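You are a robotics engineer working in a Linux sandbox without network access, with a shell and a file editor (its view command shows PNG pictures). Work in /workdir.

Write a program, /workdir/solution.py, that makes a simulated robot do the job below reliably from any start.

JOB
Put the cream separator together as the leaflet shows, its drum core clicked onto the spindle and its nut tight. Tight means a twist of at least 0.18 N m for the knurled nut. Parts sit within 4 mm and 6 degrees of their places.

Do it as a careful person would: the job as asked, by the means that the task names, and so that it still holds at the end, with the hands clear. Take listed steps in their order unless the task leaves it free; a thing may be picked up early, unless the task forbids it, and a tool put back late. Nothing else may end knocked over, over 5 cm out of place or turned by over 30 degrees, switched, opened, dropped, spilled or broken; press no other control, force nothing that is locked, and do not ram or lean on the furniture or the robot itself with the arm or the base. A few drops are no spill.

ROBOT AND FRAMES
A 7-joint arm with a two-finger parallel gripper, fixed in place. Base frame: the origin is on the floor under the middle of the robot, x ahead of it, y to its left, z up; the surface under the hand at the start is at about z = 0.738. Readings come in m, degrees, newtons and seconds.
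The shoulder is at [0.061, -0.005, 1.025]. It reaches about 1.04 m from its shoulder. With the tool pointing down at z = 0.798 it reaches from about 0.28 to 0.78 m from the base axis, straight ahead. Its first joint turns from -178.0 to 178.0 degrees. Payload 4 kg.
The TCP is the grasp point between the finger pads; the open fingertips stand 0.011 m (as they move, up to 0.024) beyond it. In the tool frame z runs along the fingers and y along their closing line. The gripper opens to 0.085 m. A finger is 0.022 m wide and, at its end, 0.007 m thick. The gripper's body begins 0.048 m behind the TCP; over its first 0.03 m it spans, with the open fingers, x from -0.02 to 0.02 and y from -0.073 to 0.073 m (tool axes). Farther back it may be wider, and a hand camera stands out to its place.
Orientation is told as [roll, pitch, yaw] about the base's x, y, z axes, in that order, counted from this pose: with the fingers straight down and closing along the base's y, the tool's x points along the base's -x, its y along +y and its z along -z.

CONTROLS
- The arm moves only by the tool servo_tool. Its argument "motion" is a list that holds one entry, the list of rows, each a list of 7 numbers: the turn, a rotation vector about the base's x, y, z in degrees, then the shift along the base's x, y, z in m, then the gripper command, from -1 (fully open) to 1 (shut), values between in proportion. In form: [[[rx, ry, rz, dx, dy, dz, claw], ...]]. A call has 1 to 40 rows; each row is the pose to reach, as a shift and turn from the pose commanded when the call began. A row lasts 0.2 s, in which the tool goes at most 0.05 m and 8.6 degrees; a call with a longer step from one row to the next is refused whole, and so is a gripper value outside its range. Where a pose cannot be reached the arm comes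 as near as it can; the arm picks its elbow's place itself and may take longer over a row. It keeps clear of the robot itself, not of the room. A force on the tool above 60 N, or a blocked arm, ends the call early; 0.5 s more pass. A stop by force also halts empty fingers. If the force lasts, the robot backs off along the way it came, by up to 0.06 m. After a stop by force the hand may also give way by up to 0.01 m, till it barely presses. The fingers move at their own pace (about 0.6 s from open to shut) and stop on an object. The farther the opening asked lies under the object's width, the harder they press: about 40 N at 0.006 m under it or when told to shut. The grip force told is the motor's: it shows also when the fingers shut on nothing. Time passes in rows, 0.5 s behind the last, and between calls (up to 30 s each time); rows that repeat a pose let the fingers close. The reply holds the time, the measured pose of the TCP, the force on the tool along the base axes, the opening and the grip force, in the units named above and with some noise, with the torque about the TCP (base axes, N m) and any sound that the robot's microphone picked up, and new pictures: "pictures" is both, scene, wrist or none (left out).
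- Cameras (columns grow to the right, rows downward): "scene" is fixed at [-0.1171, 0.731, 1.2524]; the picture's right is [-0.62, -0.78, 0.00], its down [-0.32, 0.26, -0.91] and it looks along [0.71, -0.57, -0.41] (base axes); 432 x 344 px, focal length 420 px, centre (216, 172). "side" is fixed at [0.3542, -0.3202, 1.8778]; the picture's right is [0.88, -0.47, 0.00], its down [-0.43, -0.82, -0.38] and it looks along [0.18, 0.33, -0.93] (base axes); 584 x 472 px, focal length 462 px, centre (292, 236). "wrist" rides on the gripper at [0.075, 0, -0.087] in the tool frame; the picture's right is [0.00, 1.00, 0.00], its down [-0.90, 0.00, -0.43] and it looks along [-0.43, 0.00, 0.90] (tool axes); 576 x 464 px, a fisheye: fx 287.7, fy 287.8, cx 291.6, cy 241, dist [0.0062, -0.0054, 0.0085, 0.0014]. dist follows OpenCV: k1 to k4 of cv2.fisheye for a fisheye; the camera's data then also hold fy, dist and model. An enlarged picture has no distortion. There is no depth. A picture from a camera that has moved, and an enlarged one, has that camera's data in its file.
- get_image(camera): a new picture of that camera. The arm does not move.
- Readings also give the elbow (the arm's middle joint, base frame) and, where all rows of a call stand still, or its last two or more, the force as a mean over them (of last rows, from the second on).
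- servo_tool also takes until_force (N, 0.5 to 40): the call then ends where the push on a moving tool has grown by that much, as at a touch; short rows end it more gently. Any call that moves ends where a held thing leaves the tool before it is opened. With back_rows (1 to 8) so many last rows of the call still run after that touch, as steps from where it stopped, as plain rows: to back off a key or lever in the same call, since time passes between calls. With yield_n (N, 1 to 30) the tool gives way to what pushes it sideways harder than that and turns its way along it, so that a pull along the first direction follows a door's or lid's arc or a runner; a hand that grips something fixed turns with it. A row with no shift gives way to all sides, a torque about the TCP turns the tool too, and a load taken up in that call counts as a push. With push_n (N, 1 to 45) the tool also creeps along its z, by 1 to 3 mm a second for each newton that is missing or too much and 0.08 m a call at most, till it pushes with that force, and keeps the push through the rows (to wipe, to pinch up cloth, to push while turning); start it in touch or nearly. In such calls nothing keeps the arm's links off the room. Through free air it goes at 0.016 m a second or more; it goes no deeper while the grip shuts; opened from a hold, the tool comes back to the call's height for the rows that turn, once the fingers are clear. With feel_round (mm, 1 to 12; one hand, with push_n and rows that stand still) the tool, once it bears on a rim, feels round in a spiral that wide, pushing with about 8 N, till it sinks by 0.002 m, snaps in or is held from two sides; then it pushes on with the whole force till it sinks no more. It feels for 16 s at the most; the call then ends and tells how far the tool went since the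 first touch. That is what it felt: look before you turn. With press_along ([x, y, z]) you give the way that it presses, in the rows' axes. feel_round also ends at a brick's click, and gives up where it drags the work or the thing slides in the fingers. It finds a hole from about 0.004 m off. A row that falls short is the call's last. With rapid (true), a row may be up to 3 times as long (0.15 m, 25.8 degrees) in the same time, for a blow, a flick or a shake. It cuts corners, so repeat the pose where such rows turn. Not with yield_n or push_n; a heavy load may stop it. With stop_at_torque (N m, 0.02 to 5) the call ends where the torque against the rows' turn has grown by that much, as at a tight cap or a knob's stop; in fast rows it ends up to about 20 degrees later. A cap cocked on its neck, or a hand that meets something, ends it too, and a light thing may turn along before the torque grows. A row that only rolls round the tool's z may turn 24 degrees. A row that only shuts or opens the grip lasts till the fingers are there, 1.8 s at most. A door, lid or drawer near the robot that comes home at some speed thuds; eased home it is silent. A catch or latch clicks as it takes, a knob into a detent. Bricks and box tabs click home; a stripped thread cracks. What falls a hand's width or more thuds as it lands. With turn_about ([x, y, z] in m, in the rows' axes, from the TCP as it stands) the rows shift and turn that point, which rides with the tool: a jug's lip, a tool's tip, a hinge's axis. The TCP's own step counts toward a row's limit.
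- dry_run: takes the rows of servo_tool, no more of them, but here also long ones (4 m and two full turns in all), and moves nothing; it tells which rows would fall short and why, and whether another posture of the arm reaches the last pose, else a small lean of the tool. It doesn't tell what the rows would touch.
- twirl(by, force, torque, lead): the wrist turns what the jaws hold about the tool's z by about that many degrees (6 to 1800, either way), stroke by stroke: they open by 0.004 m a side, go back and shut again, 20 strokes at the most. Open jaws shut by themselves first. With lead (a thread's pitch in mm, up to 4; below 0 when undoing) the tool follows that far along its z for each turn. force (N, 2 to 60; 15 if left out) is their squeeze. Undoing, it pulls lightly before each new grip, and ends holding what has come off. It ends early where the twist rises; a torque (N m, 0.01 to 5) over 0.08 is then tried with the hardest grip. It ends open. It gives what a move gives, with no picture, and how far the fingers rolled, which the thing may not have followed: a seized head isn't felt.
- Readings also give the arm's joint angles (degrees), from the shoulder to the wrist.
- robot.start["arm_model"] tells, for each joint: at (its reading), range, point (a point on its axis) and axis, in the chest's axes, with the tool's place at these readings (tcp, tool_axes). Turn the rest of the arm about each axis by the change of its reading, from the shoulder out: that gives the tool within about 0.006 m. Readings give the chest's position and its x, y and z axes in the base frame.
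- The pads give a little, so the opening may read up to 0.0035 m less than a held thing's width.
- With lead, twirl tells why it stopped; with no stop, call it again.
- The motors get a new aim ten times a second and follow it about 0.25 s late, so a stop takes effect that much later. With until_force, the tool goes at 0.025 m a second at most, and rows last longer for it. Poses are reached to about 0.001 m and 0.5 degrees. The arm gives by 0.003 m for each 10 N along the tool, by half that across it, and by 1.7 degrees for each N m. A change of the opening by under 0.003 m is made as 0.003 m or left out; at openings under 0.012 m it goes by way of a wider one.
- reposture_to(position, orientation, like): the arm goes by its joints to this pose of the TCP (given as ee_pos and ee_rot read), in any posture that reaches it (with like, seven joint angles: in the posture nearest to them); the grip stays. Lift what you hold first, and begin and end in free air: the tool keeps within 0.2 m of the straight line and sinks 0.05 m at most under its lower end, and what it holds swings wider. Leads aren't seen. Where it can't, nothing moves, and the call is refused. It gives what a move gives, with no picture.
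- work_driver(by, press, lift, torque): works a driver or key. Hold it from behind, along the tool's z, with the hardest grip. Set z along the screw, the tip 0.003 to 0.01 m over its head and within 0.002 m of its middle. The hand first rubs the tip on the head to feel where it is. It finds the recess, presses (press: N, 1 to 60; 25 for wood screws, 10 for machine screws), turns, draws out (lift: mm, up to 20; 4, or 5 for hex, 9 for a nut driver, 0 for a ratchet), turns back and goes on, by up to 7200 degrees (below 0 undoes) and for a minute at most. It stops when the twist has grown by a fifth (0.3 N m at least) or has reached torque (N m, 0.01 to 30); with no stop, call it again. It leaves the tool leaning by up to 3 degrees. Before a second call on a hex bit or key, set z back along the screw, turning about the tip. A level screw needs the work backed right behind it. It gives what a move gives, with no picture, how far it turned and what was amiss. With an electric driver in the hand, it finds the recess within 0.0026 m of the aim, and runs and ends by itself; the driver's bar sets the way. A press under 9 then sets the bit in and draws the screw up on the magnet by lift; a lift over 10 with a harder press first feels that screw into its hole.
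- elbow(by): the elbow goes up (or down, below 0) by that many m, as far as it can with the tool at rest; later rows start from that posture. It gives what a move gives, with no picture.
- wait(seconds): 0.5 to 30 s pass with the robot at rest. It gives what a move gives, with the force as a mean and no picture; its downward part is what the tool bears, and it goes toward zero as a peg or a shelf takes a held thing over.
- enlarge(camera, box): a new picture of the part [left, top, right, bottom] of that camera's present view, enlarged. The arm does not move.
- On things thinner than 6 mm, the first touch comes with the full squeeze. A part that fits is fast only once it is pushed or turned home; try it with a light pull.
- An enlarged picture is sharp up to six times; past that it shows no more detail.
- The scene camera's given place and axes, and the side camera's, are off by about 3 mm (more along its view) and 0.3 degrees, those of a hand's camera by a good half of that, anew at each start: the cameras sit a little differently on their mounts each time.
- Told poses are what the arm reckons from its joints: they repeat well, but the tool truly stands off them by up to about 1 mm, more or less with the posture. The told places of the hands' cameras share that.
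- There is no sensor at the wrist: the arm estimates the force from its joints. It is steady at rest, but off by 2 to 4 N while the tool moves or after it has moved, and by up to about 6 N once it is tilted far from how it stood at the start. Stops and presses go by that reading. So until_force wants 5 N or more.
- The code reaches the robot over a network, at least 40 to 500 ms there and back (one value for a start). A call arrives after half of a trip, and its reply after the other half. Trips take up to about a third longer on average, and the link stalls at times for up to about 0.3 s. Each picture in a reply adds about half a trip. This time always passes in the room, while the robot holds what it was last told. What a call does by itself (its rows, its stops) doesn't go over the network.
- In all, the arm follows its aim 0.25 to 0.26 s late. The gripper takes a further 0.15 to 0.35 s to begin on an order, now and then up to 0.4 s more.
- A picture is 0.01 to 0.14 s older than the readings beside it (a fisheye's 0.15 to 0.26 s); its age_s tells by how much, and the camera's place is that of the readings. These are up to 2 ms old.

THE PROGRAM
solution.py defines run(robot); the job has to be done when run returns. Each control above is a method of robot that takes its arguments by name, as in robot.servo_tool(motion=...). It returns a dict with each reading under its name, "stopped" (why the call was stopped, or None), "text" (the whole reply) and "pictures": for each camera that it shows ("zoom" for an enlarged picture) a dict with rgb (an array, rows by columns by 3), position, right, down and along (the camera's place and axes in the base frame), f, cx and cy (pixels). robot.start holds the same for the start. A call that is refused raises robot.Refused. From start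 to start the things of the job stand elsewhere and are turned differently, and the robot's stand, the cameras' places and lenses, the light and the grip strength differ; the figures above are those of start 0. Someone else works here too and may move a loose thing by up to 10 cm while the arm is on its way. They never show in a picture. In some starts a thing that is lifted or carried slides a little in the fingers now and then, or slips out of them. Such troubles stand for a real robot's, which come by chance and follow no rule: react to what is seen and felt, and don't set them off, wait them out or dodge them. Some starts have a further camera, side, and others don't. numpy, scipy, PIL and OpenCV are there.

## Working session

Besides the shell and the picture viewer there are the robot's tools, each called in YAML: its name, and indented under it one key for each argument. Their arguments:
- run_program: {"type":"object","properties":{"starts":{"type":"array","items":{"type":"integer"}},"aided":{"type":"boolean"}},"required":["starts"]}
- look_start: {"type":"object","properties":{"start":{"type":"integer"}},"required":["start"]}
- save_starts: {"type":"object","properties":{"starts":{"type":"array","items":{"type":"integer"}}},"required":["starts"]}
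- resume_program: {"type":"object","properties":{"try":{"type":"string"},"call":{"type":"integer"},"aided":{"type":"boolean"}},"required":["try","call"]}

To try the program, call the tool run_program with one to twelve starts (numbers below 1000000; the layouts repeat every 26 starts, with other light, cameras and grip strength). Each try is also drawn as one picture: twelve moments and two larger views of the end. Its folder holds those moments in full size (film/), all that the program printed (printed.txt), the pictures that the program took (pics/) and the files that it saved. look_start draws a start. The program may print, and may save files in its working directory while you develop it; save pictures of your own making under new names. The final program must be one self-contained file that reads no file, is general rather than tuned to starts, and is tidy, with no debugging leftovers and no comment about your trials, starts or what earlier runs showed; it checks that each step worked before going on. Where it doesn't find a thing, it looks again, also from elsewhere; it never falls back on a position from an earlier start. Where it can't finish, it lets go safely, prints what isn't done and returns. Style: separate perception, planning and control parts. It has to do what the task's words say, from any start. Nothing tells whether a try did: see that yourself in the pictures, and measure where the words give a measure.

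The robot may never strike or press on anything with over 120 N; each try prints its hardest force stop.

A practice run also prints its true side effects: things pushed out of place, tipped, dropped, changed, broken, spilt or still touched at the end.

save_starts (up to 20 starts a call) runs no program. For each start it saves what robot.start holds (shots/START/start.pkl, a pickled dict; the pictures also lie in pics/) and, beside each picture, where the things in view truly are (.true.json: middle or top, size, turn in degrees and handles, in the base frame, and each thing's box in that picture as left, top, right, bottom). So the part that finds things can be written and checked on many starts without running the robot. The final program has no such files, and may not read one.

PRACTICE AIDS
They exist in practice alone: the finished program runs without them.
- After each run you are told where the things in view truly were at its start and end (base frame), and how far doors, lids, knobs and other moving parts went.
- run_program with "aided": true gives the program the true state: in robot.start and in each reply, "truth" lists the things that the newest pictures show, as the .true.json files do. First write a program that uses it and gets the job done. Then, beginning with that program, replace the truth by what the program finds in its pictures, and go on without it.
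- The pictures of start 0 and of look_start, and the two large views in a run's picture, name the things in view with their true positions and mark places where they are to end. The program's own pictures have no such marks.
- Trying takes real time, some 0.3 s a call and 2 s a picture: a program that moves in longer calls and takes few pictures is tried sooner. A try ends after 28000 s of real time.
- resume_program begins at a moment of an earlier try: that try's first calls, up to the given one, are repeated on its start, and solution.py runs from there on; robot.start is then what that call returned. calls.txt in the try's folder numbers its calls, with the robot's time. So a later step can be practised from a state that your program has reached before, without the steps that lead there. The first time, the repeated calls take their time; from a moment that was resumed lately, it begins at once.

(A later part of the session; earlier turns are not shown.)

run_program:
  starts: [9,13,14,15,16,17,19,20,21,22,23,24]

```text
start 9: the program ran to its end; ended at 744 s after 313 calls; force stops 0; side effects: none; picture: runs/015_start9/film.png
truly, at the start (base frame, m): cone disc middle [0.622, 0.092, 0.761], turned -155.0 degrees; cone disc middle [0.494, 0.083, 0.761], turned 127.0 degrees; cone disc middle [0.647, -0.072, 0.761], turned -13.0 degrees; drum hood middle [0.412, 0.164, 0.78], turned -64.0 degrees; milk spout middle [0.303, 0.345, 0.762], turned 132.0 degrees; cream spout middle [0.838, -0.002, 0.762], turned -35.0 degrees; float chamber middle [0.49, 0.438, 0.782], turned -56.0 degrees; orange float middle [0.447, 0.275, 0.759], turned -48.0 degrees; milk hopper middle [0.354, 0.583, 0.785], turned -50.0 degrees; red stopper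 middle [0.579, 0.168, 0.795], turned -137.0 degrees; drum core middle [0.752, 0.183, 0.792], turned 161.0 degrees; knurled nut middle [0.739, -0.163, 0.752], turned -13.0 degrees
truly, at the end (base frame, m): cone disc middle [0.592, 0.262, 0.86], turned -145.0 degrees; cone disc middle [0.592, 0.262, 0.848], turned 137.0 degrees; cone disc middle [0.592, 0.262, 0.872], turned 14.0 degrees; drum hood middle [0.592, 0.262, 0.866], turned -69.0 degrees; milk spout middle [0.571, 0.286, 0.851], turned 131.0 degrees; cream spout middle [0.612, 0.238, 0.877], turned -49.0 degrees; float chamber middle [0.591, 0.262, 0.923], turned -4.0 degrees; orange float middle [0.592, 0.263, 0.937], turned -142.0 degrees; milk hopper middle [0.591, 0.263, 0.992], turned -53.0 degrees; red stopper middle [0.591, 0.263, 1.006], turned -48.0 degrees; drum core middle [0.591, 0.262, 0.87], turned -144.0 degrees; knurled nut middle [0.591, 0.262, 0.907], turned 12.0 degrees
Setback: the cone disc isn't where it was.
The cream separator is put together.

start 13: the program ran to its end; ended at 778 s after 340 calls; force stops 1, the hardest at 60 N; side effects: none; picture: runs/015_start13/film.png
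truly, at the start (base frame, m): cone disc middle [0.626, 0.129, 0.756], turned -69.0 degrees; cone disc middle [0.608, -0.037, 0.756], turned -59.0 degrees; cone disc middle [0.659, -0.158, 0.756], turned 38.0 degrees; drum hood middle [0.469, 0.122, 0.776], turned 164.0 degrees; milk spout middle [0.396, 0.379, 0.757], turned 122.0 degrees; cream spout middle [0.848, -0.074, 0.757], turned 60.0 degrees; float chamber middle [0.535, 0.463, 0.777], turned -145.0 degrees; orange float middle [0.54, 0.268, 0.754], turned -53.0 degrees; milk hopper middle [0.391, 0.649, 0.78], turned 14.0 degrees; red stopper middle [0.74, -0.202, 0.79], turned -71.0 degrees; drum core middle [0.769, 0.171, 0.788], turned -158.0 degrees; knurled nut middle [0.567, 0.053, 0.747], turned 161.0 degrees
truly, at the end (base frame, m): cone disc middle [0.646, 0.263, 0.856], turned -93.0 degrees; cone disc middle [0.646, 0.262, 0.844], turned -42.0 degrees; cone disc middle [0.646, 0.262, 0.868], turned 65.0 degrees; drum hood middle [0.646, 0.263, 0.862], turned 166.0 degrees; milk spout middle [0.627, 0.29, 0.846], turned 125.0 degrees; cream spout middle [0.663, 0.236, 0.872], turned -58.0 degrees; float chamber middle [0.646, 0.263, 0.918], turned -158.0 degrees; orange float middle [0.646, 0.262, 0.933], turned -35.0 degrees; milk hopper middle [0.645, 0.263, 0.987], turned -11.0 degrees; red stopper middle [0.646, 0.263, 1.002], turned -58.0 degrees; drum core middle [0.646, 0.263, 0.866], turned -152.0 degrees; knurled nut middle [0.646, 0.263, 0.903], turned 161.0 degrees
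Setback: the drum core isn't where it was.
Setback: the cream spout doesn't sit as it should.
The cream separator is put together.

start 14: the program ran to its end; ended at 816 s after 349 calls; force stops 0; side effects: none; picture: runs/015_start14/film.png
truly, at the start (base frame, m): cone disc middle [0.533, 0.17, 0.748], turned -39.0 degrees; cone disc middle [0.645, 0.119, 0.748], turned 143.0 degrees; cone disc middle [0.751, 0.038, 0.748], turned -121.0 degrees; drum hood middle [0.434, 0.235, 0.768], turned 111.0 degrees; milk spout middle [0.258, 0.384, 0.749], turned 147.0 degrees; cream spout middle [0.824, 0.247, 0.749], turned 121.0 degrees; float chamber middle [0.378, 0.54, 0.769], turned -55.0 degrees; orange float middle [0.445, 0.367, 0.746], turned -29.0 degrees; milk hopper middle [0.149, 0.6, 0.772], turned 61.0 degrees; red stopper middle [0.66, 0.378, 0.782], turned -93.0 degrees; drum core middle [0.605, 0.273, 0.78], turned -125.0 degrees; knurled nut middle [0.88, 0.02, 0.739], turned -120.0 degrees
truly, at the end (base frame, m): cone disc middle [0.547, 0.394, 0.835], turned -14.0 degrees; cone disc middle [0.546, 0.394, 0.847], turned 168.0 degrees; cone disc middle [0.547, 0.394, 0.859], turned -81.0 degrees; drum hood middle [0.547, 0.394, 0.854], turned 120.0 degrees; milk spout middle [0.521, 0.412, 0.838], turned 145.0 degrees; cream spout middle [0.572, 0.376, 0.864], turned -35.0 degrees; float chamber middle [0.547, 0.394, 0.91], turned 165.0 degrees; orange float middle [0.547, 0.394, 0.924], turned 11.0 degrees; milk hopper middle [0.546, 0.394, 0.979], turned 14.0 degrees; red stopper middle [0.546, 0.394, 0.993], turned -35.0 degrees; drum core middle [0.546, 0.394, 0.858], turned -115.0 degrees; knurled nut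 middle [0.546, 0.394, 0.894], turned -93.0 degrees
Setback: the cream spout has turned too far in the hand.
Setback: the float chamber isn't where it was.
The cream separator is put together.

start 15: the program ran to its end; ended at 1026 s after 432 calls; force stops 0; side effects: none; picture: runs/015_start15/film.png
truly, at the start (base frame, m): cone disc middle [0.36, 0.4, 0.756], turned -126.0 degrees; cone disc middle [0.517, 0.24, 0.756], turned -36.0 degrees; cone disc middle [0.717, 0.16, 0.756], turned 126.0 degrees; drum hood middle [0.429, 0.305, 0.775], turned -137.0 degrees; milk spout middle [0.187, 0.477, 0.757], turned -36.0 degrees; cream spout middle [0.806, 0.294, 0.757], turned -35.0 degrees; float chamber middle [0.365, 0.561, 0.777], turned -24.0 degrees; orange float middle [0.579, 0.315, 0.754], turned 113.0 degrees; milk hopper middle [0.228, 0.695, 0.78], turned -37.0 degrees; red stopper middle [0.775, 0.039, 0.79], turned -10.0 degrees; drum core middle [0.643, 0.422, 0.787], turned -28.0 degrees; knurled nut middle [0.609, 0.12, 0.747], turned -11.0 degrees
truly, at the end (base frame, m): cone disc middle [0.505, 0.475, 0.843], turned -142.0 degrees; cone disc middle [0.505, 0.474, 0.855], turned -30.0 degrees; cone disc middle [0.505, 0.474, 0.867], turned 148.0 degrees; drum hood middle [0.504, 0.475, 0.862], turned -142.0 degrees; milk spout middle [0.48, 0.495, 0.846], turned 142.0 degrees; cream spout middle [0.53, 0.455, 0.872], turned -37.0 degrees; float chamber middle [0.505, 0.473, 0.918], turned -121.0 degrees; orange float middle [0.502, 0.476, 0.932], turned 118.0 degrees; milk hopper middle [0.299, 0.616, 0.78], turned -32.0 degrees; red stopper middle [0.295, 0.617, 0.806], turned -12.0 degrees; drum core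 middle [0.505, 0.474, 0.866], turned -18.0 degrees; knurled nut middle [0.505, 0.474, 0.902], turned -10.0 degrees; separator leaflet middle [0.409, 0.823, 0.874], turned -37.0 degrees
Setback: the red stopper doesn't go down into its place.
Setback: the red stopper isn't where it was.
Setback: the red stopper isn't where it was.
Setback: the red stopper isn't where it was.
Setback: the red stopper isn't where it was.
Setback: the red stopper isn't where it was.
Setback: the red stopper isn't where it was.
Not done (too many setbacks): red stopper

start 16: the program ran to its end; ended at 934 s after 374 calls; force stops 0; side effects: none; picture: runs/015_start16/film.png
truly, at the start (base frame, m): cone disc middle [0.504, 0.133, 0.757], turned -36.0 degrees; cone disc middle [0.582, 0.072, 0.757], turned -54.0 degrees; cone disc middle [0.746, 0.055, 0.757], turned 143.0 degrees; drum hood middle [0.407, 0.219, 0.777], turned -35.0 degrees; milk spout middle [0.269, 0.372, 0.758], turned 138.0 degrees; cream spout middle [0.837, 0.174, 0.758], turned -37.0 degrees; float chamber middle [0.43, 0.495, 0.778], turned -39.0 degrees; orange float middle [0.446, 0.31, 0.755], turned -27.0 degrees; milk hopper middle [0.277, 0.598, 0.781], turned -34.0 degrees; red stopper middle [0.671, 0.024, 0.791], turned -58.0 degrees; drum core middle [0.675, 0.27, 0.789], turned 112.0 degrees; knurled nut middle [0.934, 0.001, 0.748], turned 136.0 degrees
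truly, at the end (base frame, m): cone disc middle [0.551, 0.353, 0.856], turned -9.0 degrees; cone disc middle [0.551, 0.353, 0.844], turned -32.0 degrees; cone disc middle [0.55, 0.353, 0.868], turned -179.0 degrees; drum hood middle [0.551, 0.353, 0.863], turned -33.0 degrees; milk spout middle [0.525, 0.372, 0.847], turned 143.0 degrees; cream spout middle [0.575, 0.334, 0.873], turned -37.0 degrees; float chamber middle [0.55, 0.353, 0.919], turned -120.0 degrees; orange float middle [0.551, 0.353, 0.933], turned 146.0 degrees; milk hopper middle [0.551, 0.353, 0.988], turned -63.0 degrees; red stopper middle [0.551, 0.354, 1.002], turned -37.0 degrees; drum core middle [0.55, 0.353, 0.867], turned 135.0 degrees; knurled nut middle [0.55, 0.353, 0.903], turned 154.0 degrees
Setback: the drum core isn't where it was.
Setback: the cream spout doesn't sit as it should.
Setback: stopped in row 8: the held thing left the tool; the commanded pose is now the measured one.
The cream separator is put together.

start 17: the program ran to its end; ended at 768 s after 274 calls; force stops 0; side effects: none; picture: runs/015_start17/film.png
truly, at the start (base frame, m): cone disc middle [0.591, -0.012, 0.751], turned -61.0 degrees; cone disc middle [0.612, -0.152, 0.751], turned 101.0 degrees; cone disc middle [0.744, -0.127, 0.751], turned 53.0 degrees; drum hood middle [0.643, 0.08, 0.77], turned 43.0 degrees; milk spout middle [0.285, 0.307, 0.752], turned 162.0 degrees; cream spout middle [0.882, -0.069, 0.752], turned -63.0 degrees; float chamber middle [0.556, 0.325, 0.772], turned -45.0 degrees; orange float middle [0.464, 0.114, 0.749], turned -118.0 degrees; milk hopper middle [0.427, 0.5, 0.775], turned -53.0 degrees; red stopper middle [0.816, -0.203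, 0.785], turned -44.0 degrees; drum core middle [0.794, 0.117, 0.782], turned 160.0 degrees; knurled nut middle [0.708, 0.025, 0.742], turned 7.0 degrees
truly, at the end (base frame, m): cone disc middle [0.634, 0.202, 0.85], turned -38.0 degrees; cone disc middle [0.634, 0.202, 0.838], turned 139.0 degrees; cone disc middle [0.634, 0.202, 0.862], turned 94.0 degrees; drum hood middle [0.634, 0.202, 0.856], turned 21.0 degrees; milk spout middle [0.615, 0.226, 0.841], turned 128.0 degrees; cream spout middle [0.653, 0.177, 0.867], turned -52.0 degrees; float chamber middle [0.634, 0.201, 0.913], turned -127.0 degrees; orange float middle [0.635, 0.202, 0.927], turned -109.0 degrees; milk hopper middle [0.633, 0.202, 0.982], turned -60.0 degrees; red stopper middle [0.634, 0.202, 0.996], turned -52.0 degrees; drum core middle [0.634, 0.202, 0.86], turned -148.0 degrees; knurled nut middle [0.634, 0.202, 0.897], turned -43.0 degrees
The cream separator is put together.

start 19: the program ran to its end; ended at 704 s after 276 calls; force stops 1, the hardest at 60 N; side effects: none; picture: runs/015_start19/film.png
truly, at the start (base frame, m): cone disc middle [0.494, 0.187, 0.749], turned -31.0 degrees; cone disc middle [0.56, 0.056, 0.749], turned 75.0 degrees; cone disc middle [0.804, -0.073, 0.749], turned 164.0 degrees; drum hood middle [0.373, 0.241, 0.768], turned 80.0 degrees; milk spout middle [0.264, 0.413, 0.75], turned 137.0 degrees; cream spout middle [0.812, 0.146, 0.75], turned -37.0 degrees; float chamber middle [0.405, 0.488, 0.77], turned -133.0 degrees; orange float middle [0.606, 0.224, 0.747], turned 74.0 degrees; milk hopper middle [0.117, 0.612, 0.773], turned 46.0 degrees; red stopper middle [0.712, 0.081, 0.783], turned 94.0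 degrees; drum core middle [0.697, 0.278, 0.78], turned -47.0 degrees; knurled nut middle [0.669, -0.04, 0.74], turned -71.0 degrees
truly, at the end (base frame, m): cone disc middle [0.522, 0.348, 0.836], turned -29.0 degrees; cone disc middle [0.522, 0.348, 0.86], turned 107.0 degrees; cone disc middle [0.521, 0.347, 0.848], turned 179.0 degrees; drum hood middle [0.522, 0.347, 0.854], turned 67.0 degrees; milk spout middle [0.497, 0.37, 0.839], turned 138.0 degrees; cream spout middle [0.544, 0.327, 0.865], turned -42.0 degrees; float chamber middle [0.521, 0.347, 0.911], turned 154.0 degrees; orange float middle [0.521, 0.347, 0.925], turned 136.0 degrees; milk hopper middle [0.521, 0.348, 0.98], turned 0.0 degrees; red stopper middle [0.521, 0.349, 0.994], turned 138.0 degrees; drum core middle [0.521, 0.348, 0.858], turned 15.0 degrees; knurled nut middle [0.521, 0.348, 0.895], turned -54.0 degrees
The cream separator is put together.

start 20: the program ran to its end; ended at 759 s after 313 calls; force stops 0; side effects: none; picture: runs/015_start20/film.png
truly, at the start (base frame, m): cone disc middle [0.543, 0.207, 0.764], turned -121.0 degrees; cone disc middle [0.759, -0.049, 0.764], turned 15.0 degrees; cone disc middle [0.491, 0.107, 0.764], turned 73.0 degrees; drum hood middle [0.358, 0.185, 0.783], turned 82.0 degrees; milk spout middle [0.221, 0.392, 0.765], turned 140.0 degrees; cream spout middle [0.8, 0.127, 0.765], turned -38.0 degrees; float chamber middle [0.428, 0.459, 0.785], turned -42.0 degrees; orange float middle [0.395, 0.324, 0.762], turned -59.0 degrees; milk hopper middle [0.268, 0.613, 0.788], turned -44.0 degrees; red stopper middle [0.625, 0.177, 0.798], turned 46.0 degrees; drum core middle [0.669, 0.26, 0.795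], turned 54.0 degrees; knurled nut middle [0.709, 0.027, 0.755], turned -102.0 degrees
truly, at the end (base frame, m): cone disc middle [0.52, 0.333, 0.863], turned -32.0 degrees; cone disc middle [0.52, 0.333, 0.851], turned 44.0 degrees; cone disc middle [0.52, 0.333, 0.875], turned 88.0 degrees; drum hood middle [0.52, 0.333, 0.869], turned 82.0 degrees; milk spout middle [0.495, 0.353, 0.854], turned 139.0 degrees; cream spout middle [0.544, 0.312, 0.88], turned -40.0 degrees; float chamber middle [0.519, 0.332, 0.926], turned -130.0 degrees; orange float middle [0.516, 0.335, 0.94], turned 143.0 degrees; milk hopper middle [0.519, 0.333, 0.995], turned -63.0 degrees; red stopper middle [0.52, 0.333, 1.009], turned 136.0 degrees; drum core middle [0.519, 0.333, 0.873], turned 114.0 degrees; knurled nut middle [0.519, 0.333, 0.91], turned -91.0 degrees
Setback: the milk hopper doesn't sit as it should.
The cream separator is put together.

start 21: the program ran to its end; ended at 741 s after 288 calls; force stops 0; side effects: none; picture: runs/015_start21/film.png
truly, at the start (base frame, m): cone disc middle [0.479, 0.087, 0.764], turned -44.0 degrees; cone disc middle [0.711, -0.139, 0.764], turned 135.0 degrees; cone disc middle [0.605, -0.031, 0.764], turned -93.0 degrees; drum hood middle [0.398, 0.16, 0.783], turned 139.0 degrees; milk spout middle [0.206, 0.326, 0.765], turned 145.0 degrees; cream spout middle [0.801, 0.1, 0.765], turned -36.0 degrees; float chamber middle [0.397, 0.419, 0.785], turned -32.0 degrees; orange float middle [0.354, 0.26, 0.762], turned -50.0 degrees; milk hopper middle [0.254, 0.534, 0.788], turned -41.0 degrees; red stopper middle [0.668, 0.063, 0.798], turned 126.0 degrees; drum core middle [0.666, 0.213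, 0.795], turned 170.0 degrees; knurled nut middle [0.558, 0.166, 0.755], turned -79.0 degrees
truly, at the end (base frame, m): cone disc middle [0.5, 0.283, 0.851], turned -26.0 degrees; cone disc middle [0.5, 0.283, 0.875], turned -176.0 degrees; cone disc middle [0.5, 0.283, 0.863], turned -59.0 degrees; drum hood middle [0.5, 0.283, 0.869], turned 141.0 degrees; milk spout middle [0.476, 0.304, 0.854], turned 139.0 degrees; cream spout middle [0.525, 0.263, 0.88], turned -40.0 degrees; float chamber middle [0.501, 0.282, 0.926], turned -117.0 degrees; orange float middle [0.502, 0.284, 0.94], turned 28.0 degrees; milk hopper middle [0.5, 0.283, 0.995], turned -57.0 degrees; red stopper middle [0.501, 0.283, 1.009], turned 137.0 degrees; drum core middle [0.499, 0.283, 0.873], turned -126.0 degrees; knurled nut middle [0.499, 0.283, 0.91], turned -15.0 degrees
The cream separator is put together.

start 22: the program ran to its end; ended at 728 s after 307 calls; force stops 0; side effects: none; picture: runs/015_start22/film.png
truly, at the start (base frame, m): cone disc middle [0.456, 0.158, 0.761], turned -112.0 degrees; cone disc middle [0.589, 0.256, 0.761], turned 138.0 degrees; cone disc middle [0.724, 0.008, 0.761], turned 14.0 degrees; drum hood middle [0.332, 0.187, 0.78], turned 42.0 degrees; milk spout middle [0.216, 0.331, 0.762], turned 146.0 degrees; cream spout middle [0.903, 0.102, 0.762], turned -50.0 degrees; float chamber middle [0.391, 0.452, 0.782], turned -26.0 degrees; orange float middle [0.384, 0.291, 0.759], turned -25.0 degrees; milk hopper middle [0.194, 0.558, 0.785], turned -35.0 degrees; red stopper middle [0.507, 0.216, 0.795], turned 95.0 degrees; drum core middle [0.697, 0.237, 0.792], turned -37.0 degrees; knurled nut middle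 [0.824, -0.122, 0.752], turned 159.0 degrees
truly, at the end (base frame, m): cone disc middle [0.492, 0.325, 0.86], turned -86.0 degrees; cone disc middle [0.492, 0.325, 0.872], turned -151.0 degrees; cone disc middle [0.492, 0.325, 0.848], turned 50.0 degrees; drum hood middle [0.492, 0.325, 0.866], turned 54.0 degrees; milk spout middle [0.467, 0.343, 0.851], turned 146.0 degrees; cream spout middle [0.518, 0.308, 0.877], turned -34.0 degrees; float chamber middle [0.492, 0.325, 0.923], turned -119.0 degrees; orange float middle [0.492, 0.326, 0.937], turned -164.0 degrees; milk hopper middle [0.492, 0.326, 0.992], turned -53.0 degrees; red stopper middle [0.492, 0.326, 1.006], turned -34.0 degrees; drum core middle [0.492, 0.325, 0.87], turned 4.0 degrees; knurled nut middle [0.492, 0.325, 0.907], turned -141.0 degrees
Setback: stopped in row 16: the held thing left the tool; the commanded pose is now the measured one.
The cream separator is put together.

start 23: the program ran to its end; ended at 1112 s after 491 calls; force stops 0; side effects: none; picture: runs/015_start23/film.png
truly, at the start (base frame, m): cone disc middle [0.519, 0.099, 0.761], turned -54.0 degrees; cone disc middle [0.675, 0.019, 0.761], turned 137.0 degrees; cone disc middle [0.755, -0.084, 0.761], turned -44.0 degrees; drum hood middle [0.472, 0.199, 0.78], turned -40.0 degrees; milk spout middle [0.243, 0.365, 0.762], turned -47.0 degrees; cream spout middle [0.883, 0.06, 0.762], turned -79.0 degrees; float chamber middle [0.467, 0.45, 0.782], turned -50.0 degrees; orange float middle [0.39, 0.273, 0.759], turned -24.0 degrees; milk hopper middle [0.275, 0.587, 0.785], turned -47.0 degrees; red stopper middle [0.564, 0.178, 0.795], turned 64.0 degrees; drum core middle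 [0.657, 0.237, 0.792], turned -4.0 degrees; knurled nut middle [0.793, 0.209, 0.752], turned -155.0 degrees
truly, at the end (base frame, m): cone disc middle [0.563, 0.32, 0.848], turned -37.0 degrees; cone disc middle [0.563, 0.319, 0.86], turned 171.0 degrees; drum hood middle [0.562, 0.319, 0.867], turned -37.0 degrees; milk spout middle [0.538, 0.341, 0.851], turned 138.0 degrees; cream spout middle [0.587, 0.298, 0.877], turned -42.0 degrees; float chamber middle [0.563, 0.319, 0.923], turned -136.0 degrees; orange float middle [0.567, 0.318, 0.937], turned -46.0 degrees; milk hopper middle [0.564, 0.318, 0.992], turned -88.0 degrees; red stopper middle [0.563, 0.317, 1.006], turned 138.0 degrees; drum core middle [0.562, 0.32, 0.871], turned 14.0 degrees; knurled nut middle [0.562, 0.32, 0.907], turned -123.0 degrees
Setback: the milk spout doesn't sit as it should.
Setback: the milk hopper isn't where it was.
Setback: the red stopper isn't in the hand as it was taken.
Setback: the red stopper doesn't sit as it should.
Setback: the red stopper doesn't sit as it should.
Setback: the red stopper doesn't sit as it should.
The cream separator is put together.

start 24: the program ran to its end; ended at 731 s after 302 calls; force stops 0; side effects: none; picture: runs/015_start24/film.png
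truly, at the start (base frame, m): cone disc middle [0.567, 0.063, 0.745], turned -64.0 degrees; cone disc middle [0.648, 0.127, 0.745], turned -56.0 degrees; cone disc middle [0.706, -0.058, 0.745], turned -79.0 degrees; drum hood middle [0.484, 0.147, 0.765], turned 42.0 degrees; milk spout middle [0.302, 0.345, 0.746], turned -42.0 degrees; cream spout middle [0.944, -0.02, 0.746], turned 1.0 degrees; float chamber middle [0.527, 0.4, 0.766], turned -52.0 degrees; orange float middle [0.452, 0.269, 0.743], turned -44.0 degrees; milk hopper middle [0.359, 0.536, 0.769], turned -43.0 degrees; red stopper middle [0.657, 0.021, 0.779], turned 147.0 degrees; drum core middle [0.759, 0.237, 0.777], turned -69.0 degrees; knurled nut middle [0.826, -0.119, 0.736], turned -132.0 degrees
truly, at the end (base frame, m): cone disc middle [0.613, 0.278, 0.832], turned -32.0 degrees; cone disc middle [0.613, 0.277, 0.856], turned -40.0 degrees; cone disc middle [0.613, 0.277, 0.844], turned -47.0 degrees; drum hood middle [0.612, 0.277, 0.851], turned 59.0 degrees; milk spout middle [0.59, 0.299, 0.835], turned 137.0 degrees; cream spout middle [0.636, 0.256, 0.861], turned -45.0 degrees; float chamber middle [0.614, 0.279, 0.907], turned -129.0 degrees; orange float middle [0.614, 0.277, 0.921], turned -105.0 degrees; milk hopper middle [0.612, 0.278, 0.976], turned -61.0 degrees; red stopper middle [0.613, 0.278, 0.99], turned 138.0 degrees; drum core middle [0.613, 0.277, 0.855], turned -51.0 degrees; knurled nut middle [0.613, 0.277, 0.891], turned -98.0 degrees
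Setback: the drum core isn't where it was.
The cream separator is put together.
```

```bash
cd /workdir; for s in 15 20 23; do echo "=== $s"; grep -v '^    t' runs/015_start$s/notes.txt | awk '/plan float chamber stack n 9/{f=1} f' | cut -c1-170 | head -70; done
```

```text
=== 15
plan float chamber stack n 9 r0.64 tw73 lean0 -> r0.65 tw-7 lean0 aside [-70.4 -38.0 0.0] cost 2.23 cpu 0.23
plan orange float stack n 10 r0.61 tw-1 lean0 -> r0.65 tw-7 lean0 aside [0.0 0.0 0.0] cost 0.00 cpu 0.18
plan milk spout stack n 7 r0.44 tw97 lean30 -> r0.70 tw-56 lean30 aside [0.0 0.0 0.0] cost 3.37 cpu 1.13
  seen 45 [0.4 0.1 0.0] -0.16 m 0.70
  held 46 [-0.2 0.0 -1.2] [0.6 0.5 -0.2] m 0.80
  insp milk spout 47 [0.4 -1.8 0.6] tilt 0.56 yaw -0.18 m 0.85 cpu 0.35
plan cream spout stack n 8 r0.74 tw42 lean10 -> r0.62 tw18 lean10 aside [0.0 0.0 0.0] cost 0.98 cpu 0.18
  seen 49 [-0.0 0.1 0.0] 0.33 m 0.77
  held 50 [-0.2 -0.2 -0.1] [2.7 -0.3 0.0] m 0.77
  insp cream spout 51 [0.0 0.0 0.2] tilt 0.41 yaw -0.05 m 0.74 cpu 0.38
plan float chamber stack n 9 r0.64 tw73 lean0 -> r0.65 tw-7 lean0 aside [-70.4 -38.0 0.0] cost 2.23 cpu 0.23
  seen 53 [0.7 0.1 0.0] 0.00 m 0.78
  held 54 [-0.4 -0.1 -1.0] [-0.0 -0.2 0.0] m 0.98
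  insp float chamber 55 [0.2 -0.6 0.9] tilt 0.17 yaw -0.26 m 0.90 cpu 0.15
plan orange float stack n 10 r0.61 tw-1 lean0 -> r0.65 tw-7 lean0 aside [0.0 0.0 0.0] cost 0.00 cpu 0.19
  seen 57 [-0.4 0.0 0.0] 0.00 m 0.94
  held 58 [0.2 0.3 5.8] [-0.1 0.6 0.0] m 0.95
  insp orange float 59 [0.1 0.3 0.3] tilt 0.44 yaw -0.25 m 0.98 cpu 0.10
plan milk hopper stack n 11 r0.68 tw-26 lean14 -> r0.62 tw-15 lean14 aside [0.0 0.0 0.0] cost 0.06 cpu 0.28
  seen 61 [-0.3 -0.2 0.0] 0.00 m 0.88
  held 62 [-4.2 0.2 3.0] [-0.4 1.4 0.0] m 0.87
  insp milk hopper 63 [0.4 0.0 -0.1] tilt 0.11 yaw 0.03 m 0.86 cpu 0.12
plan red stopper stack n 12 r0.71 tw78 lean30 -> r0.64 tw8 lean30 aside [0.0 0.0 0.0] cost 2.93 cpu 0.12
  seen 65 [0.3 0.2 0.0] -3.03 m 0.78
  held 66 [1.4 4.0 -2.4] [2.6 -0.9 1.5] m 0.75
  held 67 [0.3 0.9 -0.1] [0.8 -0.1 0.5] m 0.80
  held 68 [1.2 2.8 -0.7] [2.3 -0.1 1.4] m 0.80
  held 69 [-0.6 -0.8 0.2] [-0.9 0.0 -0.5] m 0.77
  held 70 [0.2 -0.2 -0.1] [0.0 -0.0 0.0] m 0.82
  held 71 [-0.1 0.8 -0.3] [0.7 -0.0 0.4] m 0.78
  held 72 [0.2 0.3 0.5] [0.1 0.0 0.1] m 0.79
  held 73 [-0.5 -0.1 -0.3] [0.1 -0.1 0.1] m 0.77
  held 74 [0.7 0.8 -0.1] [0.4 0.0 0.3] m 0.80
  held 75 [-0.4 -0.2 0.2] [-0.1 -0.1 -0.0] m 0.78
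  held 76 [-0.1 -0.1 0.3] [-0.0 0.1 -0.0] m 0.75
  held 77 [0.3 0.0 -0.4] [-0.2 -0.1 -0.1] m 0.77
!! Setback: the red stopper doesn't go down into its place.
  insp red stopper 78 [-9.9 1.8 -0.5] tilt 11.55 yaw -0.92 m 0.14 cpu 0.47
stock 80 stand 648,272 0.72 stopper 295,617 0.30 cpu 4.44
plan red stopper stack n 12 r0.66 tw5 lean20 -> r0.64 tw8 lean20 aside [0.0 0.0 0.0] cost 1.67 cpu 0.13
  seen 88 [1.9 -1.9 0.0] -9.17 m 0.40
!! Setback: the red stopper isn't where it was.
  insp red stopper 89 [-2.7 -2.4 0.5] tilt 7.75 yaw -1.68 m 0.12 cpu 0.52
stock 91 stand 648,272 0.72 stopper 294,619 0.28 cpu 4.48
plan red stopper stack n 12 r0.66 tw15 lean20 -> r0.64 tw8 lean20 aside [0.0 0.0 0.0] cost 1.69 cpu 0.11
  seen 99 [3.1 -4.8 0.0] 5.93 m 0.38
!! Setback: the red stopper isn't where it was.
  insp red stopper 100 [-10.5 -4.1 -9.3] tilt 8.20 yaw 84.21 m 0.10 cpu 0.43
stock 102 stand 648,272 0.71 stopper 296,616 0.29 cpu 4.61
plan red stopper stack n 12 r0.66 tw80 lean20 -> r0.64 tw8 lean20 aside [0.0 0.0 0.0] cost 2.11 cpu 0.12
  seen 110 [3.1 0.0 0.0] -11.85 m 0.23
!! Setback: the red stopper isn't where it was.
  insp red stopper 111 [-6.5 -8.6 0.0] tilt 8.88 yaw 12.06 m 0.09 cpu 0.50
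stock 113 stand 648,272 0.72 stopper 295,616 0.31 cpu 3.92
plan red stopper stack n 12 r0.66 tw21 lean20 -> r0.64 tw8 lean20 aside [0.0 0.0 0.0] cost 1.70 cpu 0.11
  seen 121 [1.7 -1.8 0.0] 0.37 m 0.40
!! Setback: the red stopper isn't where it was.
  insp red stopper 122 [-2.9 2.7 -9.8] tilt 7.21 yaw 1.44 m 0.11 cpu 0.49
stock 124 stand 648,272 0.72 stopper 294,619 0.28 cpu 5.03
plan red stopper stack n 12 r0.66 tw-22 lean20 -> r0.64 tw8 lean20 aside [0.0 0.0 0.0] cost 1.71 cpu 0.14
  seen 132 [2.0 -3.3 0.0] -1.58 m 0.46
!! Setback: the red stopper isn't where it was.
  insp red stopper 133 [-5.5 -2.0 -5.8] tilt 1.26 yaw 0.85 m 0.12 cpu 0.52
stock 135 stand 648,272 0.71 stopper 295,618 0.29 cpu 5.03
plan red stopper stack n 12 r0.66 tw-15 lean20 -> r0.64 tw8 lean20 aside [0.0 0.0 0.0] cost 1.69 cpu 0.13
  seen 143 [0.8 -2.8 0.0] -2.42 m 0.40
!! Setback: the red stopper isn't where it was.
!! Not done (too many setbacks): red stopper
end cpu 71.01 pictures 144
=== 20
plan float chamber stack n 9 r0.59 tw69 lean0 -> r0.57 tw-6 lean0 aside [-26.2 36.6 0.0] cost 2.94 cpu 0.26
plan orange float stack n 10 r0.47 tw136 lean0 -> r0.57 tw-6 lean0 aside [0.0 0.0 0.0] cost 1.30 cpu 0.25
plan red stopper stack n 12 r0.59 tw-61 lean10 -> r0.56 tw9 lean10 aside [0.0 0.0 0.0] cost 1.16 cpu 0.14
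plan milk spout stack n 7 r0.39 tw24 lean30 -> r0.52 tw49 lean30 aside [0.0 0.0 0.0] cost 2.77 cpu 1.09
  seen 45 [-0.1 -1.2 0.0] -0.14 m 0.66
  held 46 [-0.9 0.5 0.9] [0.9 0.5 -0.7] m 0.60
  insp milk spout 47 [-0.4 1.7 0.4] tilt 0.21 yaw -0.10 m 0.85 cpu 0.32
plan cream spout stack n 8 r0.69 tw37 lean0 -> r0.56 tw3 lean0 aside [0.0 0.0 0.0] cost 0.21 cpu 0.16
  seen 49 [0.1 -0.6 0.0] -0.32 m 0.78
  held 50 [0.3 0.4 -0.2] [2.5 0.1 0.3] m 0.82
  insp cream spout 51 [-0.2 0.7 -0.2] tilt 0.17 yaw 0.06 m 0.76 cpu 0.34
plan float chamber stack n 9 r0.59 tw69 lean0 -> r0.57 tw-6 lean0 aside [-26.2 36.6 0.0] cost 2.94 cpu 0.24
  seen 53 [0.2 -1.2 0.0] 0.00 m 0.88
  held 54 [0.8 -0.1 0.1] [0.2 0.3 -0.0] m 0.94
  insp float chamber 55 [0.2 -0.3 0.1] tilt 0.14 yaw -0.47 m 0.86 cpu 0.15
plan orange float stack n 10 r0.47 tw136 lean0 -> r0.57 tw-6 lean0 aside [0.0 0.0 0.0] cost 1.30 cpu 0.25
  seen 57 [0.2 -0.6 0.0] 0.00 m 0.99
  held 58 [0.2 -0.2 0.3] [0.1 0.6 0.0] m 0.96
  insp orange float 59 [1.0 0.4 -0.1] tilt 0.36 yaw 0.23 m 0.96 cpu 0.11
plan red stopper stack n 12 r0.59 tw-61 lean10 -> r0.56 tw9 lean10 aside [0.0 0.0 0.0] cost 1.16 cpu 0.16
plan milk hopper stack n 11 r0.60 tw-35 lean14 -> r0.56 tw2 lean14 aside [0.0 0.0 0.0] cost 0.09 cpu 0.32
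  seen 61 [-0.2 -0.1 0.0] 0.00 m 0.86
  held 62 [4.5 0.1 -1.0] [-0.7 -0.5 -0.0] m 0.82
  insp milk hopper 63 [-7.7 8.2 5.1] tilt 9.74 yaw 0.96 m 0.81 cpu 0.79
!! Setback: the milk hopper doesn't sit as it should.
  insp milk hopper 65 [-7.5 8.0 4.7] tilt 9.59 yaw -0.02 m 0.93 cpu 0.78
stock 67 stand 631,111 0.69 stopper 625,177 0.43 cpu 4.46
plan milk hopper stack n 11 r0.55 tw-13 lean22 -> r0.54 tw-13 lean14 aside [0.0 0.0 0.0] cost 1.32 cpu 1.08
  seen 75 [-0.2 0.3 0.0] 0.00 m 0.88
  held 76 [4.6 0.6 -0.9] [-0.1 -1.3 0.0] m 0.77
  insp milk hopper 77 [0.1 0.1 -0.3] tilt 0.15 yaw -0.03 m 0.68 cpu 0.83
plan red stopper stack n 12 r0.59 tw-69 lean10 -> r0.56 tw9 lean10 aside [0.0 0.0 0.0] cost 1.17 cpu 0.13
  seen 79 [0.1 -0.4 0.0] 6.63 m 0.88
  held 80 [-1.3 0.5 1.3] [-0.5 0.4 -0.1] m 0.88
  insp red stopper 81 [0.5 0.4 1.5] tilt 0.56 yaw 0.92 m 0.81 cpu 0.12
  insp red stopper 83 [0.5 0.7 -0.4] tilt 0.14 yaw 0.95 m 0.78 cpu 0.14
!! The cream separator is put together.
end cpu 42.41 pictures 85
=== 23
plan float chamber stack n 9 r0.61 tw72 lean0 -> r0.59 tw0 lean0 aside [-79.5 -8.7 0.0] cost 2.21 cpu 0.31
plan orange float stack n 10 r0.43 tw20 lean0 -> r0.59 tw0 lean0 aside [0.0 0.0 0.0] cost 0.03 cpu 0.23
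plan red stopper stack n 12 r0.53 tw41 lean38 -> r0.59 tw-75 lean38 aside [0.0 0.0 0.0] cost 3.68 cpu 0.19
plan milk spout stack n 7 r0.48 tw82 lean30 -> r0.54 tw-57 lean30 aside [0.0 0.0 0.0] cost 3.19 cpu 1.12
  seen 45 [1.5 -1.0 0.0] -3.63 m 0.75
  held 46 [0.2 0.8 0.2] [-2.0 -0.1 -1.4] m 0.76
  insp milk spout 47 [-0.5 -0.0 0.0] tilt 0.35 yaw 3.63 m 0.80 cpu 0.31
!! Setback: the milk spout doesn't sit as it should.
  insp milk spout 49 [-0.3 -0.4 0.0] tilt 0.27 yaw 3.55 m 0.69 cpu 1.33
stock 51 hopper 276,588 0.52 spout 877,91 0.57 chamber 466,450 0.52 float 390,273 0.63 stand 682,103 0.74 stopper 564,179 0.44 cpu 8.76
plan milk spout stack n 7 r0.62 tw-32 lean30 -> r0.62 tw-35 lean30 aside [0.0 0.0 0.0] cost 5.22 cpu 1.14
  seen 59 [-0.3 -0.2 0.0] 0.18 m 0.72
  held 60 [1.5 -0.9 -1.1] [0.6 0.2 1.6] m 0.84
  insp milk spout 61 [-0.3 -1.8 -0.2] tilt 0.51 yaw -0.03 m 0.57 cpu 1.19
plan cream spout stack n 8 r0.78 tw-37 lean20 -> r0.56 tw-24 lean20 aside [0.0 0.0 0.0] cost 1.80 cpu 0.17
  seen 63 [0.4 -0.2 0.0] 0.12 m 0.62
  held 64 [-0.2 0.6 -0.4] [-2.0 -0.2 0.1] m 0.78
  insp cream spout 65 [-0.5 -0.1 -0.1] tilt 0.12 yaw 0.38 m 0.62 cpu 1.31
plan float chamber stack n 9 r0.61 tw72 lean0 -> r0.59 tw0 lean0 aside [-79.5 -8.5 0.0] cost 2.21 cpu 0.28
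  seen 67 [0.6 -0.5 0.0] 0.00 m 0.64
  held 68 [0.7 -0.2 -0.8] [0.1 -0.2 0.0] m 0.98
  insp float chamber 69 [-0.3 -0.2 0.2] tilt 0.17 yaw 0.02 m 0.70 cpu 0.92
plan orange float stack n 10 r0.43 tw20 lean0 -> r0.59 tw0 lean0 aside [0.0 0.0 0.0] cost 0.03 cpu 0.22
  seen 71 [0.2 -0.6 0.0] 0.00 m 0.95
  held 72 [0.1 -0.6 -0.5] [-0.3 0.3 -0.0] m 0.94
  insp orange float 73 [0.6 0.2 -0.3] tilt 0.45 yaw -0.46 m 0.87 cpu 0.09
plan red stopper stack n 12 r0.53 tw38 lean38 -> r0.59 tw-75 lean38 aside [0.0 0.0 0.0] cost 3.66 cpu 0.18
plan milk hopper stack n 11 r0.60 tw-18 lean14 -> r0.58 tw-7 lean14 aside [0.0 0.0 0.0] cost 0.02 cpu 0.32
  seen 75 [2.7 3.0 0.0] 0.00 m 0.12
!! Setback: the milk hopper isn't where it was.
  insp milk hopper 76 [-0.8 -1.0 -1.7] tilt 8.14 yaw 0.17 m 0.13 cpu 0.77
stock 78 hopper 290,493 0.63 stand 682,102 0.74 stopper 564,179 0.45 cpu 5.28
plan red stopper stack n 12 r0.53 tw40 lean38 -> r0.59 tw-75 lean38 aside [0.0 0.0 0.0] cost 3.67 cpu 0.16
plan milk hopper stack n 11 r0.54 tw1 lean14 -> r0.60 tw-7 lean14 aside [0.0 0.0 0.0] cost 0.00 cpu 0.29
  seen 86 [-0.1 -0.5 0.0] 0.00 m 0.84
  held 87 [-3.1 0.2 -1.0] [-0.2 0.0 -0.0] m 0.84
  insp milk hopper 88 [0.3 0.2 -0.6] tilt 0.23 yaw -0.03 m 0.72 cpu 0.14
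plan red stopper stack n 12 r0.53 tw40 lean38 -> r0.59 tw-75 lean38 aside [0.0 0.0 0.0] cost 3.67 cpu 0.18
  seen 90 [-0.2 -1.0 0.0] 4.79 m 0.79
  held 91 [0.0 0.0 0.0] [0.0 0.0 0.0] m 0.00
!! Setback: the red stopper isn't in the hand as it was taken.
  insp red stopper 92 [0.8 1.3 -5.6] tilt 8.66 yaw -1.92 m 0.37 cpu 0.47
stock 94 stand 682,103 0.66 stopper 563,82 0.45 cpu 4.02
plan red stopper stack n 12 r0.51 tw20 lean10 -> r0.59 tw16 lean10 aside [0.0 0.0 0.0] cost 0.88 cpu 0.11
  seen 102 [-0.2 -0.9 0.0] -2.67 m 0.85
  held 103 [-1.1 0.2 0.0] [0.1 0.2 0.0] m 0.89
  insp red stopper 104 [0.6 0.2 2.3] tilt 0.28 yaw -1.31 m 0.74 cpu 0.15
  insp red stopper 106 [2.2 -0.5 0.5] tilt 2.62 yaw -5.06 m 0.74 cpu 0.42
!! Setback: the red stopper doesn't sit as it should.
  insp red stopper 108 [2.5 -1.2 -13.2] tilt 2.19 yaw -9.75 m 0.72 cpu 0.51
stock 110 stand 682,103 0.67 cpu 3.83
plan red stopper stack n 12 r0.59 tw6 lean12 -> r0.59 tw16 lean10 aside [0.0 0.0 0.0] cost 2.57 cpu 0.10
  seen 118 [-1.1 0.1 0.0] 3.64 m 0.85
  held 119 [1.4 -0.2 -1.1] [-0.5 -0.3 -0.1] m 0.88
  insp red stopper 120 [3.0 -1.5 -11.0] tilt 2.60 yaw 0.43 m 0.66 cpu 0.52
!! Setback: the red stopper doesn't sit as it should.
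  insp red stopper 122 [2.9 -1.6 -13.8] tilt 1.68 yaw -1.76 m 0.69 cpu 0.49
stock 124 stand 682,103 0.67 cpu 4.56
plan red stopper stack n 12 r0.59 tw14 lean12 -> r0.59 tw16 lean10 aside [0.0 0.0 0.0] cost 2.58 cpu 0.11
  seen 132 [-1.2 -0.5 0.0] -0.68 m 0.79
  held 133 [0.6 -0.5 -1.4] [-0.3 0.1 -0.1] m 0.88
  insp red stopper 134 [3.5 -1.1 -10.8] tilt 2.54 yaw 0.12 m 0.62 cpu 0.61
!! Setback: the red stopper doesn't sit as it should.
  insp red stopper 136 [2.9 -0.9 -12.4] tilt 2.27 yaw 0.17 m 0.76 cpu 0.57
stock 138 stand 682,103 0.68 cpu 3.66
plan red stopper stack n 12 r0.59 tw16 lean12 -> r0.59 tw16 lean10 aside [0.0 0.0 0.0] cost 2.90 cpu 0.11
  seen 146 [-0.4 0.0 0.0] -1.19 m 0.74
  held 147 [0.7 0.1 -0.3] [-0.2 -0.5 -0.0] m 0.89
  insp red stopper 148 [1.6 -1.0 -12.0] tilt 2.34 yaw 0.35 m 0.66 cpu 0.73
!! The cream separator is put together.
```

```bash
cd /workdir && awk '/seen 61/{f=1} /insp milk hopper 63/{print; exit} f' runs/015_start20/notes.txt | cut -c1-150; echo; awk '/seen 75/{f=1} /insp milk hopper 77/{print; exit} f' runs/015_start20/notes.txt | cut -c1-150; for s in 13 14 16 22; do echo "=== $s"; grep -v '^    t' runs/015_start$s/notes.txt | grep -B4 -A6 '!! Setback: \(the cream\|stopped\)' | cut -c1-150; done; grep -h '60\|force' runs/015_start{13,19}/notes.txt | grep 'stopped' | grep -v 'feel' | cut -c1-200
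```

```text
  seen 61 [-0.2 -0.1 0.0] 0.00 m 0.86
    t 590.40 n 5  p [314.2 533.2 862.3] err [-0.0 -0.2 -0.0] F [-1.3 0.3 0.7] w 16.8  
    t 594.00 n 15 feel p [308.4 543.1 820.0] err [-0.6 0.7 -0.5] F [-0.4 1.1 2.1] w 16.8  
    t 595.30 n 1  p [308.7 543.0 820.4] err [-0.3 0.6 -0.1] F [-0.8 0.8 2.2] w 3.5  
    t 597.20 n 6  p [309.1 542.4 842.8] err [0.1 0.0 0.3] F [-0.8 0.0 1.5] w 3.5  
    t 601.80 n 19  p [560.2 261.8 1055.1] err [-0.2 0.0 -0.4] F [-1.4 2.2 0.0] w 3.5  
  held 62 [4.5 0.1 -1.0] [-0.7 -0.5 -0.0] m 0.82
    t 604.00 n 6  p [556.3 259.3 1037.2] err [-0.0 -0.3 -0.3] F [-1.3 0.8 -0.9] w 3.5  
    t 605.70 n 5 feel p [556.1 259.4 1026.8] err [-0.2 -0.2 2.3] F [-2.0 1.2 2.6] w 3.5  
    t 606.50 n 1  p [556.1 259.5 1026.9] err [-0.2 -0.1 0.1] F [-1.8 2.2 0.3] w 3.5  
    t 607.80 n 1  p [556.1 259.4 1026.8] err [-0.2 -0.2 0.0] F [-2.2 1.4 -0.1] w 16.8  
    t 610.10 n 8  p [562.5 248.6 1076.6] err [-0.4 0.4 -0.2] F [-0.4 0.8 0.6] w 16.8  
    t 613.50 n 13  p [423.2 357.1 1138.9] err [0.2 0.2 0.6] F [1.1 1.5 4.0] w 85.3  
    t 618.40 n 19  p [512.2 233.2 1137.9] err [-0.2 -0.1 -0.4] F [-0.9 0.9 0.7] w 85.3  
  insp milk hopper 63 [-7.7 8.2 5.1] tilt 9.74 yaw 0.96 m 0.81 cpu 0.79

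  seen 75 [-0.2 0.3 0.0] 0.00 m 0.88
    t 668.20 n 5  p [549.1 228.5 1089.4] err [0.3 -0.3 0.2] F [-0.4 1.8 1.2] w 16.5  
    t 673.20 n 22 feel p [544.0 251.7 1030.6] err [0.4 0.3 0.3] F [-2.3 -0.3 1.2] w 16.5  
    t 674.50 n 1  p [543.1 251.2 1031.2] err [-0.5 -0.2 0.9] F [-3.1 1.6 2.0] w 3.2  
    t 676.80 n 8  p [544.0 251.8 1069.5] err [0.4 0.4 0.2] F [-1.3 0.7 -1.6] w 3.2  
    t 678.80 n 6  p [540.9 251.1 1066.1] err [-0.5 0.0 0.1] F [-1.2 3.0 1.3] w 3.2  
  held 76 [4.6 0.6 -0.9] [-0.1 -1.3 0.0] m 0.77
    t 681.20 n 6  p [536.4 250.6 1047.9] err [0.0 0.0 -0.2] F [-1.3 1.2 1.4] w 3.2  
    t 682.90 n 5 feel p [536.6 250.1 1037.3] err [0.2 -0.5 2.2] F [-1.8 1.1 4.8] w 3.2  
    t 683.70 n 1  p [536.6 250.2 1037.4] err [0.2 -0.4 0.1] F [-1.8 1.8 2.6] w 3.2  
    t 684.80 n 1  p [536.5 250.2 1037.3] err [0.1 -0.4 0.0] F [-1.9 1.4 2.1] w 16.8  
    t 687.10 n 8  p [540.0 238.1 1088.4] err [0.3 -0.3 1.1] F [0.4 1.8 -0.4] w 16.8  
    t 690.10 n 11  p [422.7 357.4 1137.9] err [-0.3 0.5 -0.4] F [1.8 2.4 5.7] w 84.8  
    t 694.90 n 19  p [512.6 233.1 1138.2] err [0.2 -0.2 -0.1] F [-0.8 1.4 0.5] w 84.8  
  insp milk hopper 77 [0.1 0.1 -0.3] tilt 0.15 yaw -0.03 m 0.68 cpu 0.83
=== 13
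plan cream spout stack n 8 r0.72 tw82 lean20 -> r0.70 tw-70 lean20 aside [0.0 0.0 0.0] cost 3.47 cpu 0.35
  seen 60 [-0.8 -0.5 0.0] 0.09 m 0.72
  held 61 [-0.2 0.3 4.6] [0.7 -2.2 0.5] m 0.71
  insp cream spout 62 [0.1 1.1 0.3] tilt 0.14 yaw 3.33 m 0.86 cpu 0.37
!! Setback: the cream spout doesn't sit as it should.
  insp cream spout 64 [0.1 1.0 0.1] tilt 0.24 yaw 3.37 m 0.85 cpu 0.37
stock 66 hopper 392,649 0.61 chamber 536,464 0.50 float 541,269 0.64 stand 704,21 0.74 stopper 741,-202 0.46 cpu 6.23
plan cream spout stack n 8 r0.61 tw-29 lean0 -> r0.61 tw-32 lean0 aside [0.0 0.0 0.0] cost 2.06 cpu 0.55
  seen 74 [0.0 0.3 0.0] 0.03 m 0.82
  held 75 [-0.1 1.2 -0.2] [-1.4 -0.2 -0.2] m 0.81
  insp cream spout 76 [0.3 0.1 0.3] tilt 0.12 yaw -0.10 m 0.87 cpu 0.43
=== 14
plan cream spout table n 8 r0.78 tw-25 lean20 -> r0.43 tw-22 lean20 aside [0.0 0.0 0.0] cost 1.75 cpu 0.19
plan cream spout table n 8 r0.80 tw-10 lean20 -> r0.47 tw-140 lean20 aside [0.0 0.0 0.0] cost 3.04 cpu 0.22
  seen 51 [-1.8 -0.8 0.0] -0.38 m 0.85
  held 52 [0.1 0.5 0.4] [-3.3 0.3 -0.9] m 0.84
!! Setback: the cream spout has turned too far in the hand.
  insp cream spout 53 [-6.0 -4.3 -7.4] tilt 9.52 yaw -104.15 m 0.28 cpu 1.48
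stock 55 hopper 149,600 0.59 spout 312,386 0.61 chamber 379,541 0.51 float 446,368 0.62 stand 696,195 0.68 stopper 602,146 0.47 cpu 7.43
plan cream spout stack n 8 r0.52 tw64 lean0 -> r0.57 tw-56 lean0 aside [0.0 0.0 0.0] cost 0.50 cpu 0.24
  seen 63 [-1.4 -1.2 0.0] -0.33 m 0.78
  held 64 [-0.4 0.3 0.7] [-2.3 0.4 0.2] m 0.73
  insp cream spout 65 [-0.4 -0.1 1.4] tilt 0.95 yaw 0.10 m 0.63 cpu 1.51
=== 16
plan cream spout stack n 8 r0.75 tw19 lean10 -> r0.60 tw-4 lean10 aside [0.0 0.0 0.0] cost 0.88 cpu 0.18
  seen 62 [0.4 -0.5 0.0] -0.01 m 0.78
  held 63 [3.7 -0.6 0.8] [5.2 -0.2 3.8] m 0.80
  insp cream spout 64 [0.7 -0.1 0.4] tilt 0.17 yaw 3.69 m 0.80 cpu 1.45
!! Setback: the cream spout doesn't sit as it should.
  insp cream spout 66 [0.7 0.3 0.1] tilt 0.07 yaw 3.64 m 0.81 cpu 0.33
stock 68 hopper 277,598 0.64 chamber 430,495 0.52 float 447,310 0.64 stand 690,147 0.74 stopper 671,24 0.46 cpu 7.98
plan cream spout stack n 8 r0.60 tw-0 lean0 -> r0.61 tw-4 lean0 aside [0.0 0.0 0.0] cost 1.95 cpu 0.72
  seen 76 [0.2 -0.2 0.0] 0.03 m 0.82
  held 77 [0.4 -0.7 -0.3] [2.4 0.0 0.3] m 0.84
  insp cream spout 78 [-0.1 -0.3 0.3] tilt 0.18 yaw -0.28 m 0.80 cpu 0.34
--
  held 85 [-0.2 -0.2 -0.4] [-0.1 0.5 0.0] m 0.94
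  insp orange float 86 [0.0 -0.4 0.0] tilt 0.35 yaw -1.00 m 0.98 cpu 0.09
plan milk hopper stack n 11 r0.59 tw-34 lean14 -> r0.59 tw-5 lean14 aside [0.0 0.0 0.0] cost 0.08 cpu 0.31
  seen 88 [-0.1 -0.3 0.0] 0.00 m 0.87
!! Setback: stopped in row 8: the held thing left the tool; the commanded pose is now the measured one.
  insp milk hopper 89 [-0.6 -0.7 -5.9] tilt 6.38 yaw -0.09 m 0.15 cpu 0.80
stock 91 hopper 358,531 0.68 stand 690,147 0.73 stopper 671,24 0.45 cpu 5.10
plan milk hopper stack n 11 r0.59 tw7 lean14 -> r0.61 tw-5 lean14 aside [0.0 0.0 0.0] cost 0.01 cpu 0.27
  seen 99 [-0.3 -0.1 0.0] 0.00 m 0.88
  held 100 [-0.0 -0.2 5.6] [-0.3 -0.1 0.0] m 0.74
  insp milk hopper 101 [0.7 -0.2 -0.2] tilt 0.08 yaw 0.10 m 0.89 cpu 0.11
=== 22
  held 46 [0.6 -0.5 -0.7] [1.4 -0.0 1.0] m 0.90
  insp milk spout 47 [0.3 -0.2 -0.6] tilt 0.94 yaw 0.03 m 0.61 cpu 1.37
plan cream spout stack n 8 r0.81 tw12 lean30 -> r0.53 tw-3 lean30 aside [0.0 0.0 0.0] cost 2.51 cpu 0.23
  seen 49 [-1.3 -0.5 0.0] 0.28 m 0.71
!! Setback: stopped in row 16: the held thing left the tool; the commanded pose is now the measured one.
  insp cream spout 50 [-5.8 -4.5 -8.3] tilt 10.39 yaw 51.02 m 0.28 cpu 1.34
stock 52 hopper 194,559 0.59 spout 640,299 0.56 chamber 391,452 0.56 float 384,292 0.66 stand 642,127 0.71 stopper 507,216 0.47 cpu 7.37
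plan cream spout stack n 8 r0.64 tw-8 lean0 -> r0.52 tw-20 lean0 aside [15.2 -13.0 0.0] cost 0.99 cpu 0.40
  seen 60 [-0.6 0.6 0.0] 0.17 m 0.56
  held 61 [0.1 1.2 -0.6] [-1.3 0.1 0.2] m 0.82
  insp cream spout 62 [-0.0 0.4 0.2] tilt 0.10 yaw -0.10 m 0.85 cpu 0.37
    t 126.90 n 2  p [522.4 349.6 928.6] err [1.0 2.3 21.7] F [0.6 -1.3 0.6] w 0.0 stopped in row 2: the force on the tool passed its limit at 60 N (the readi HEARD snap
```

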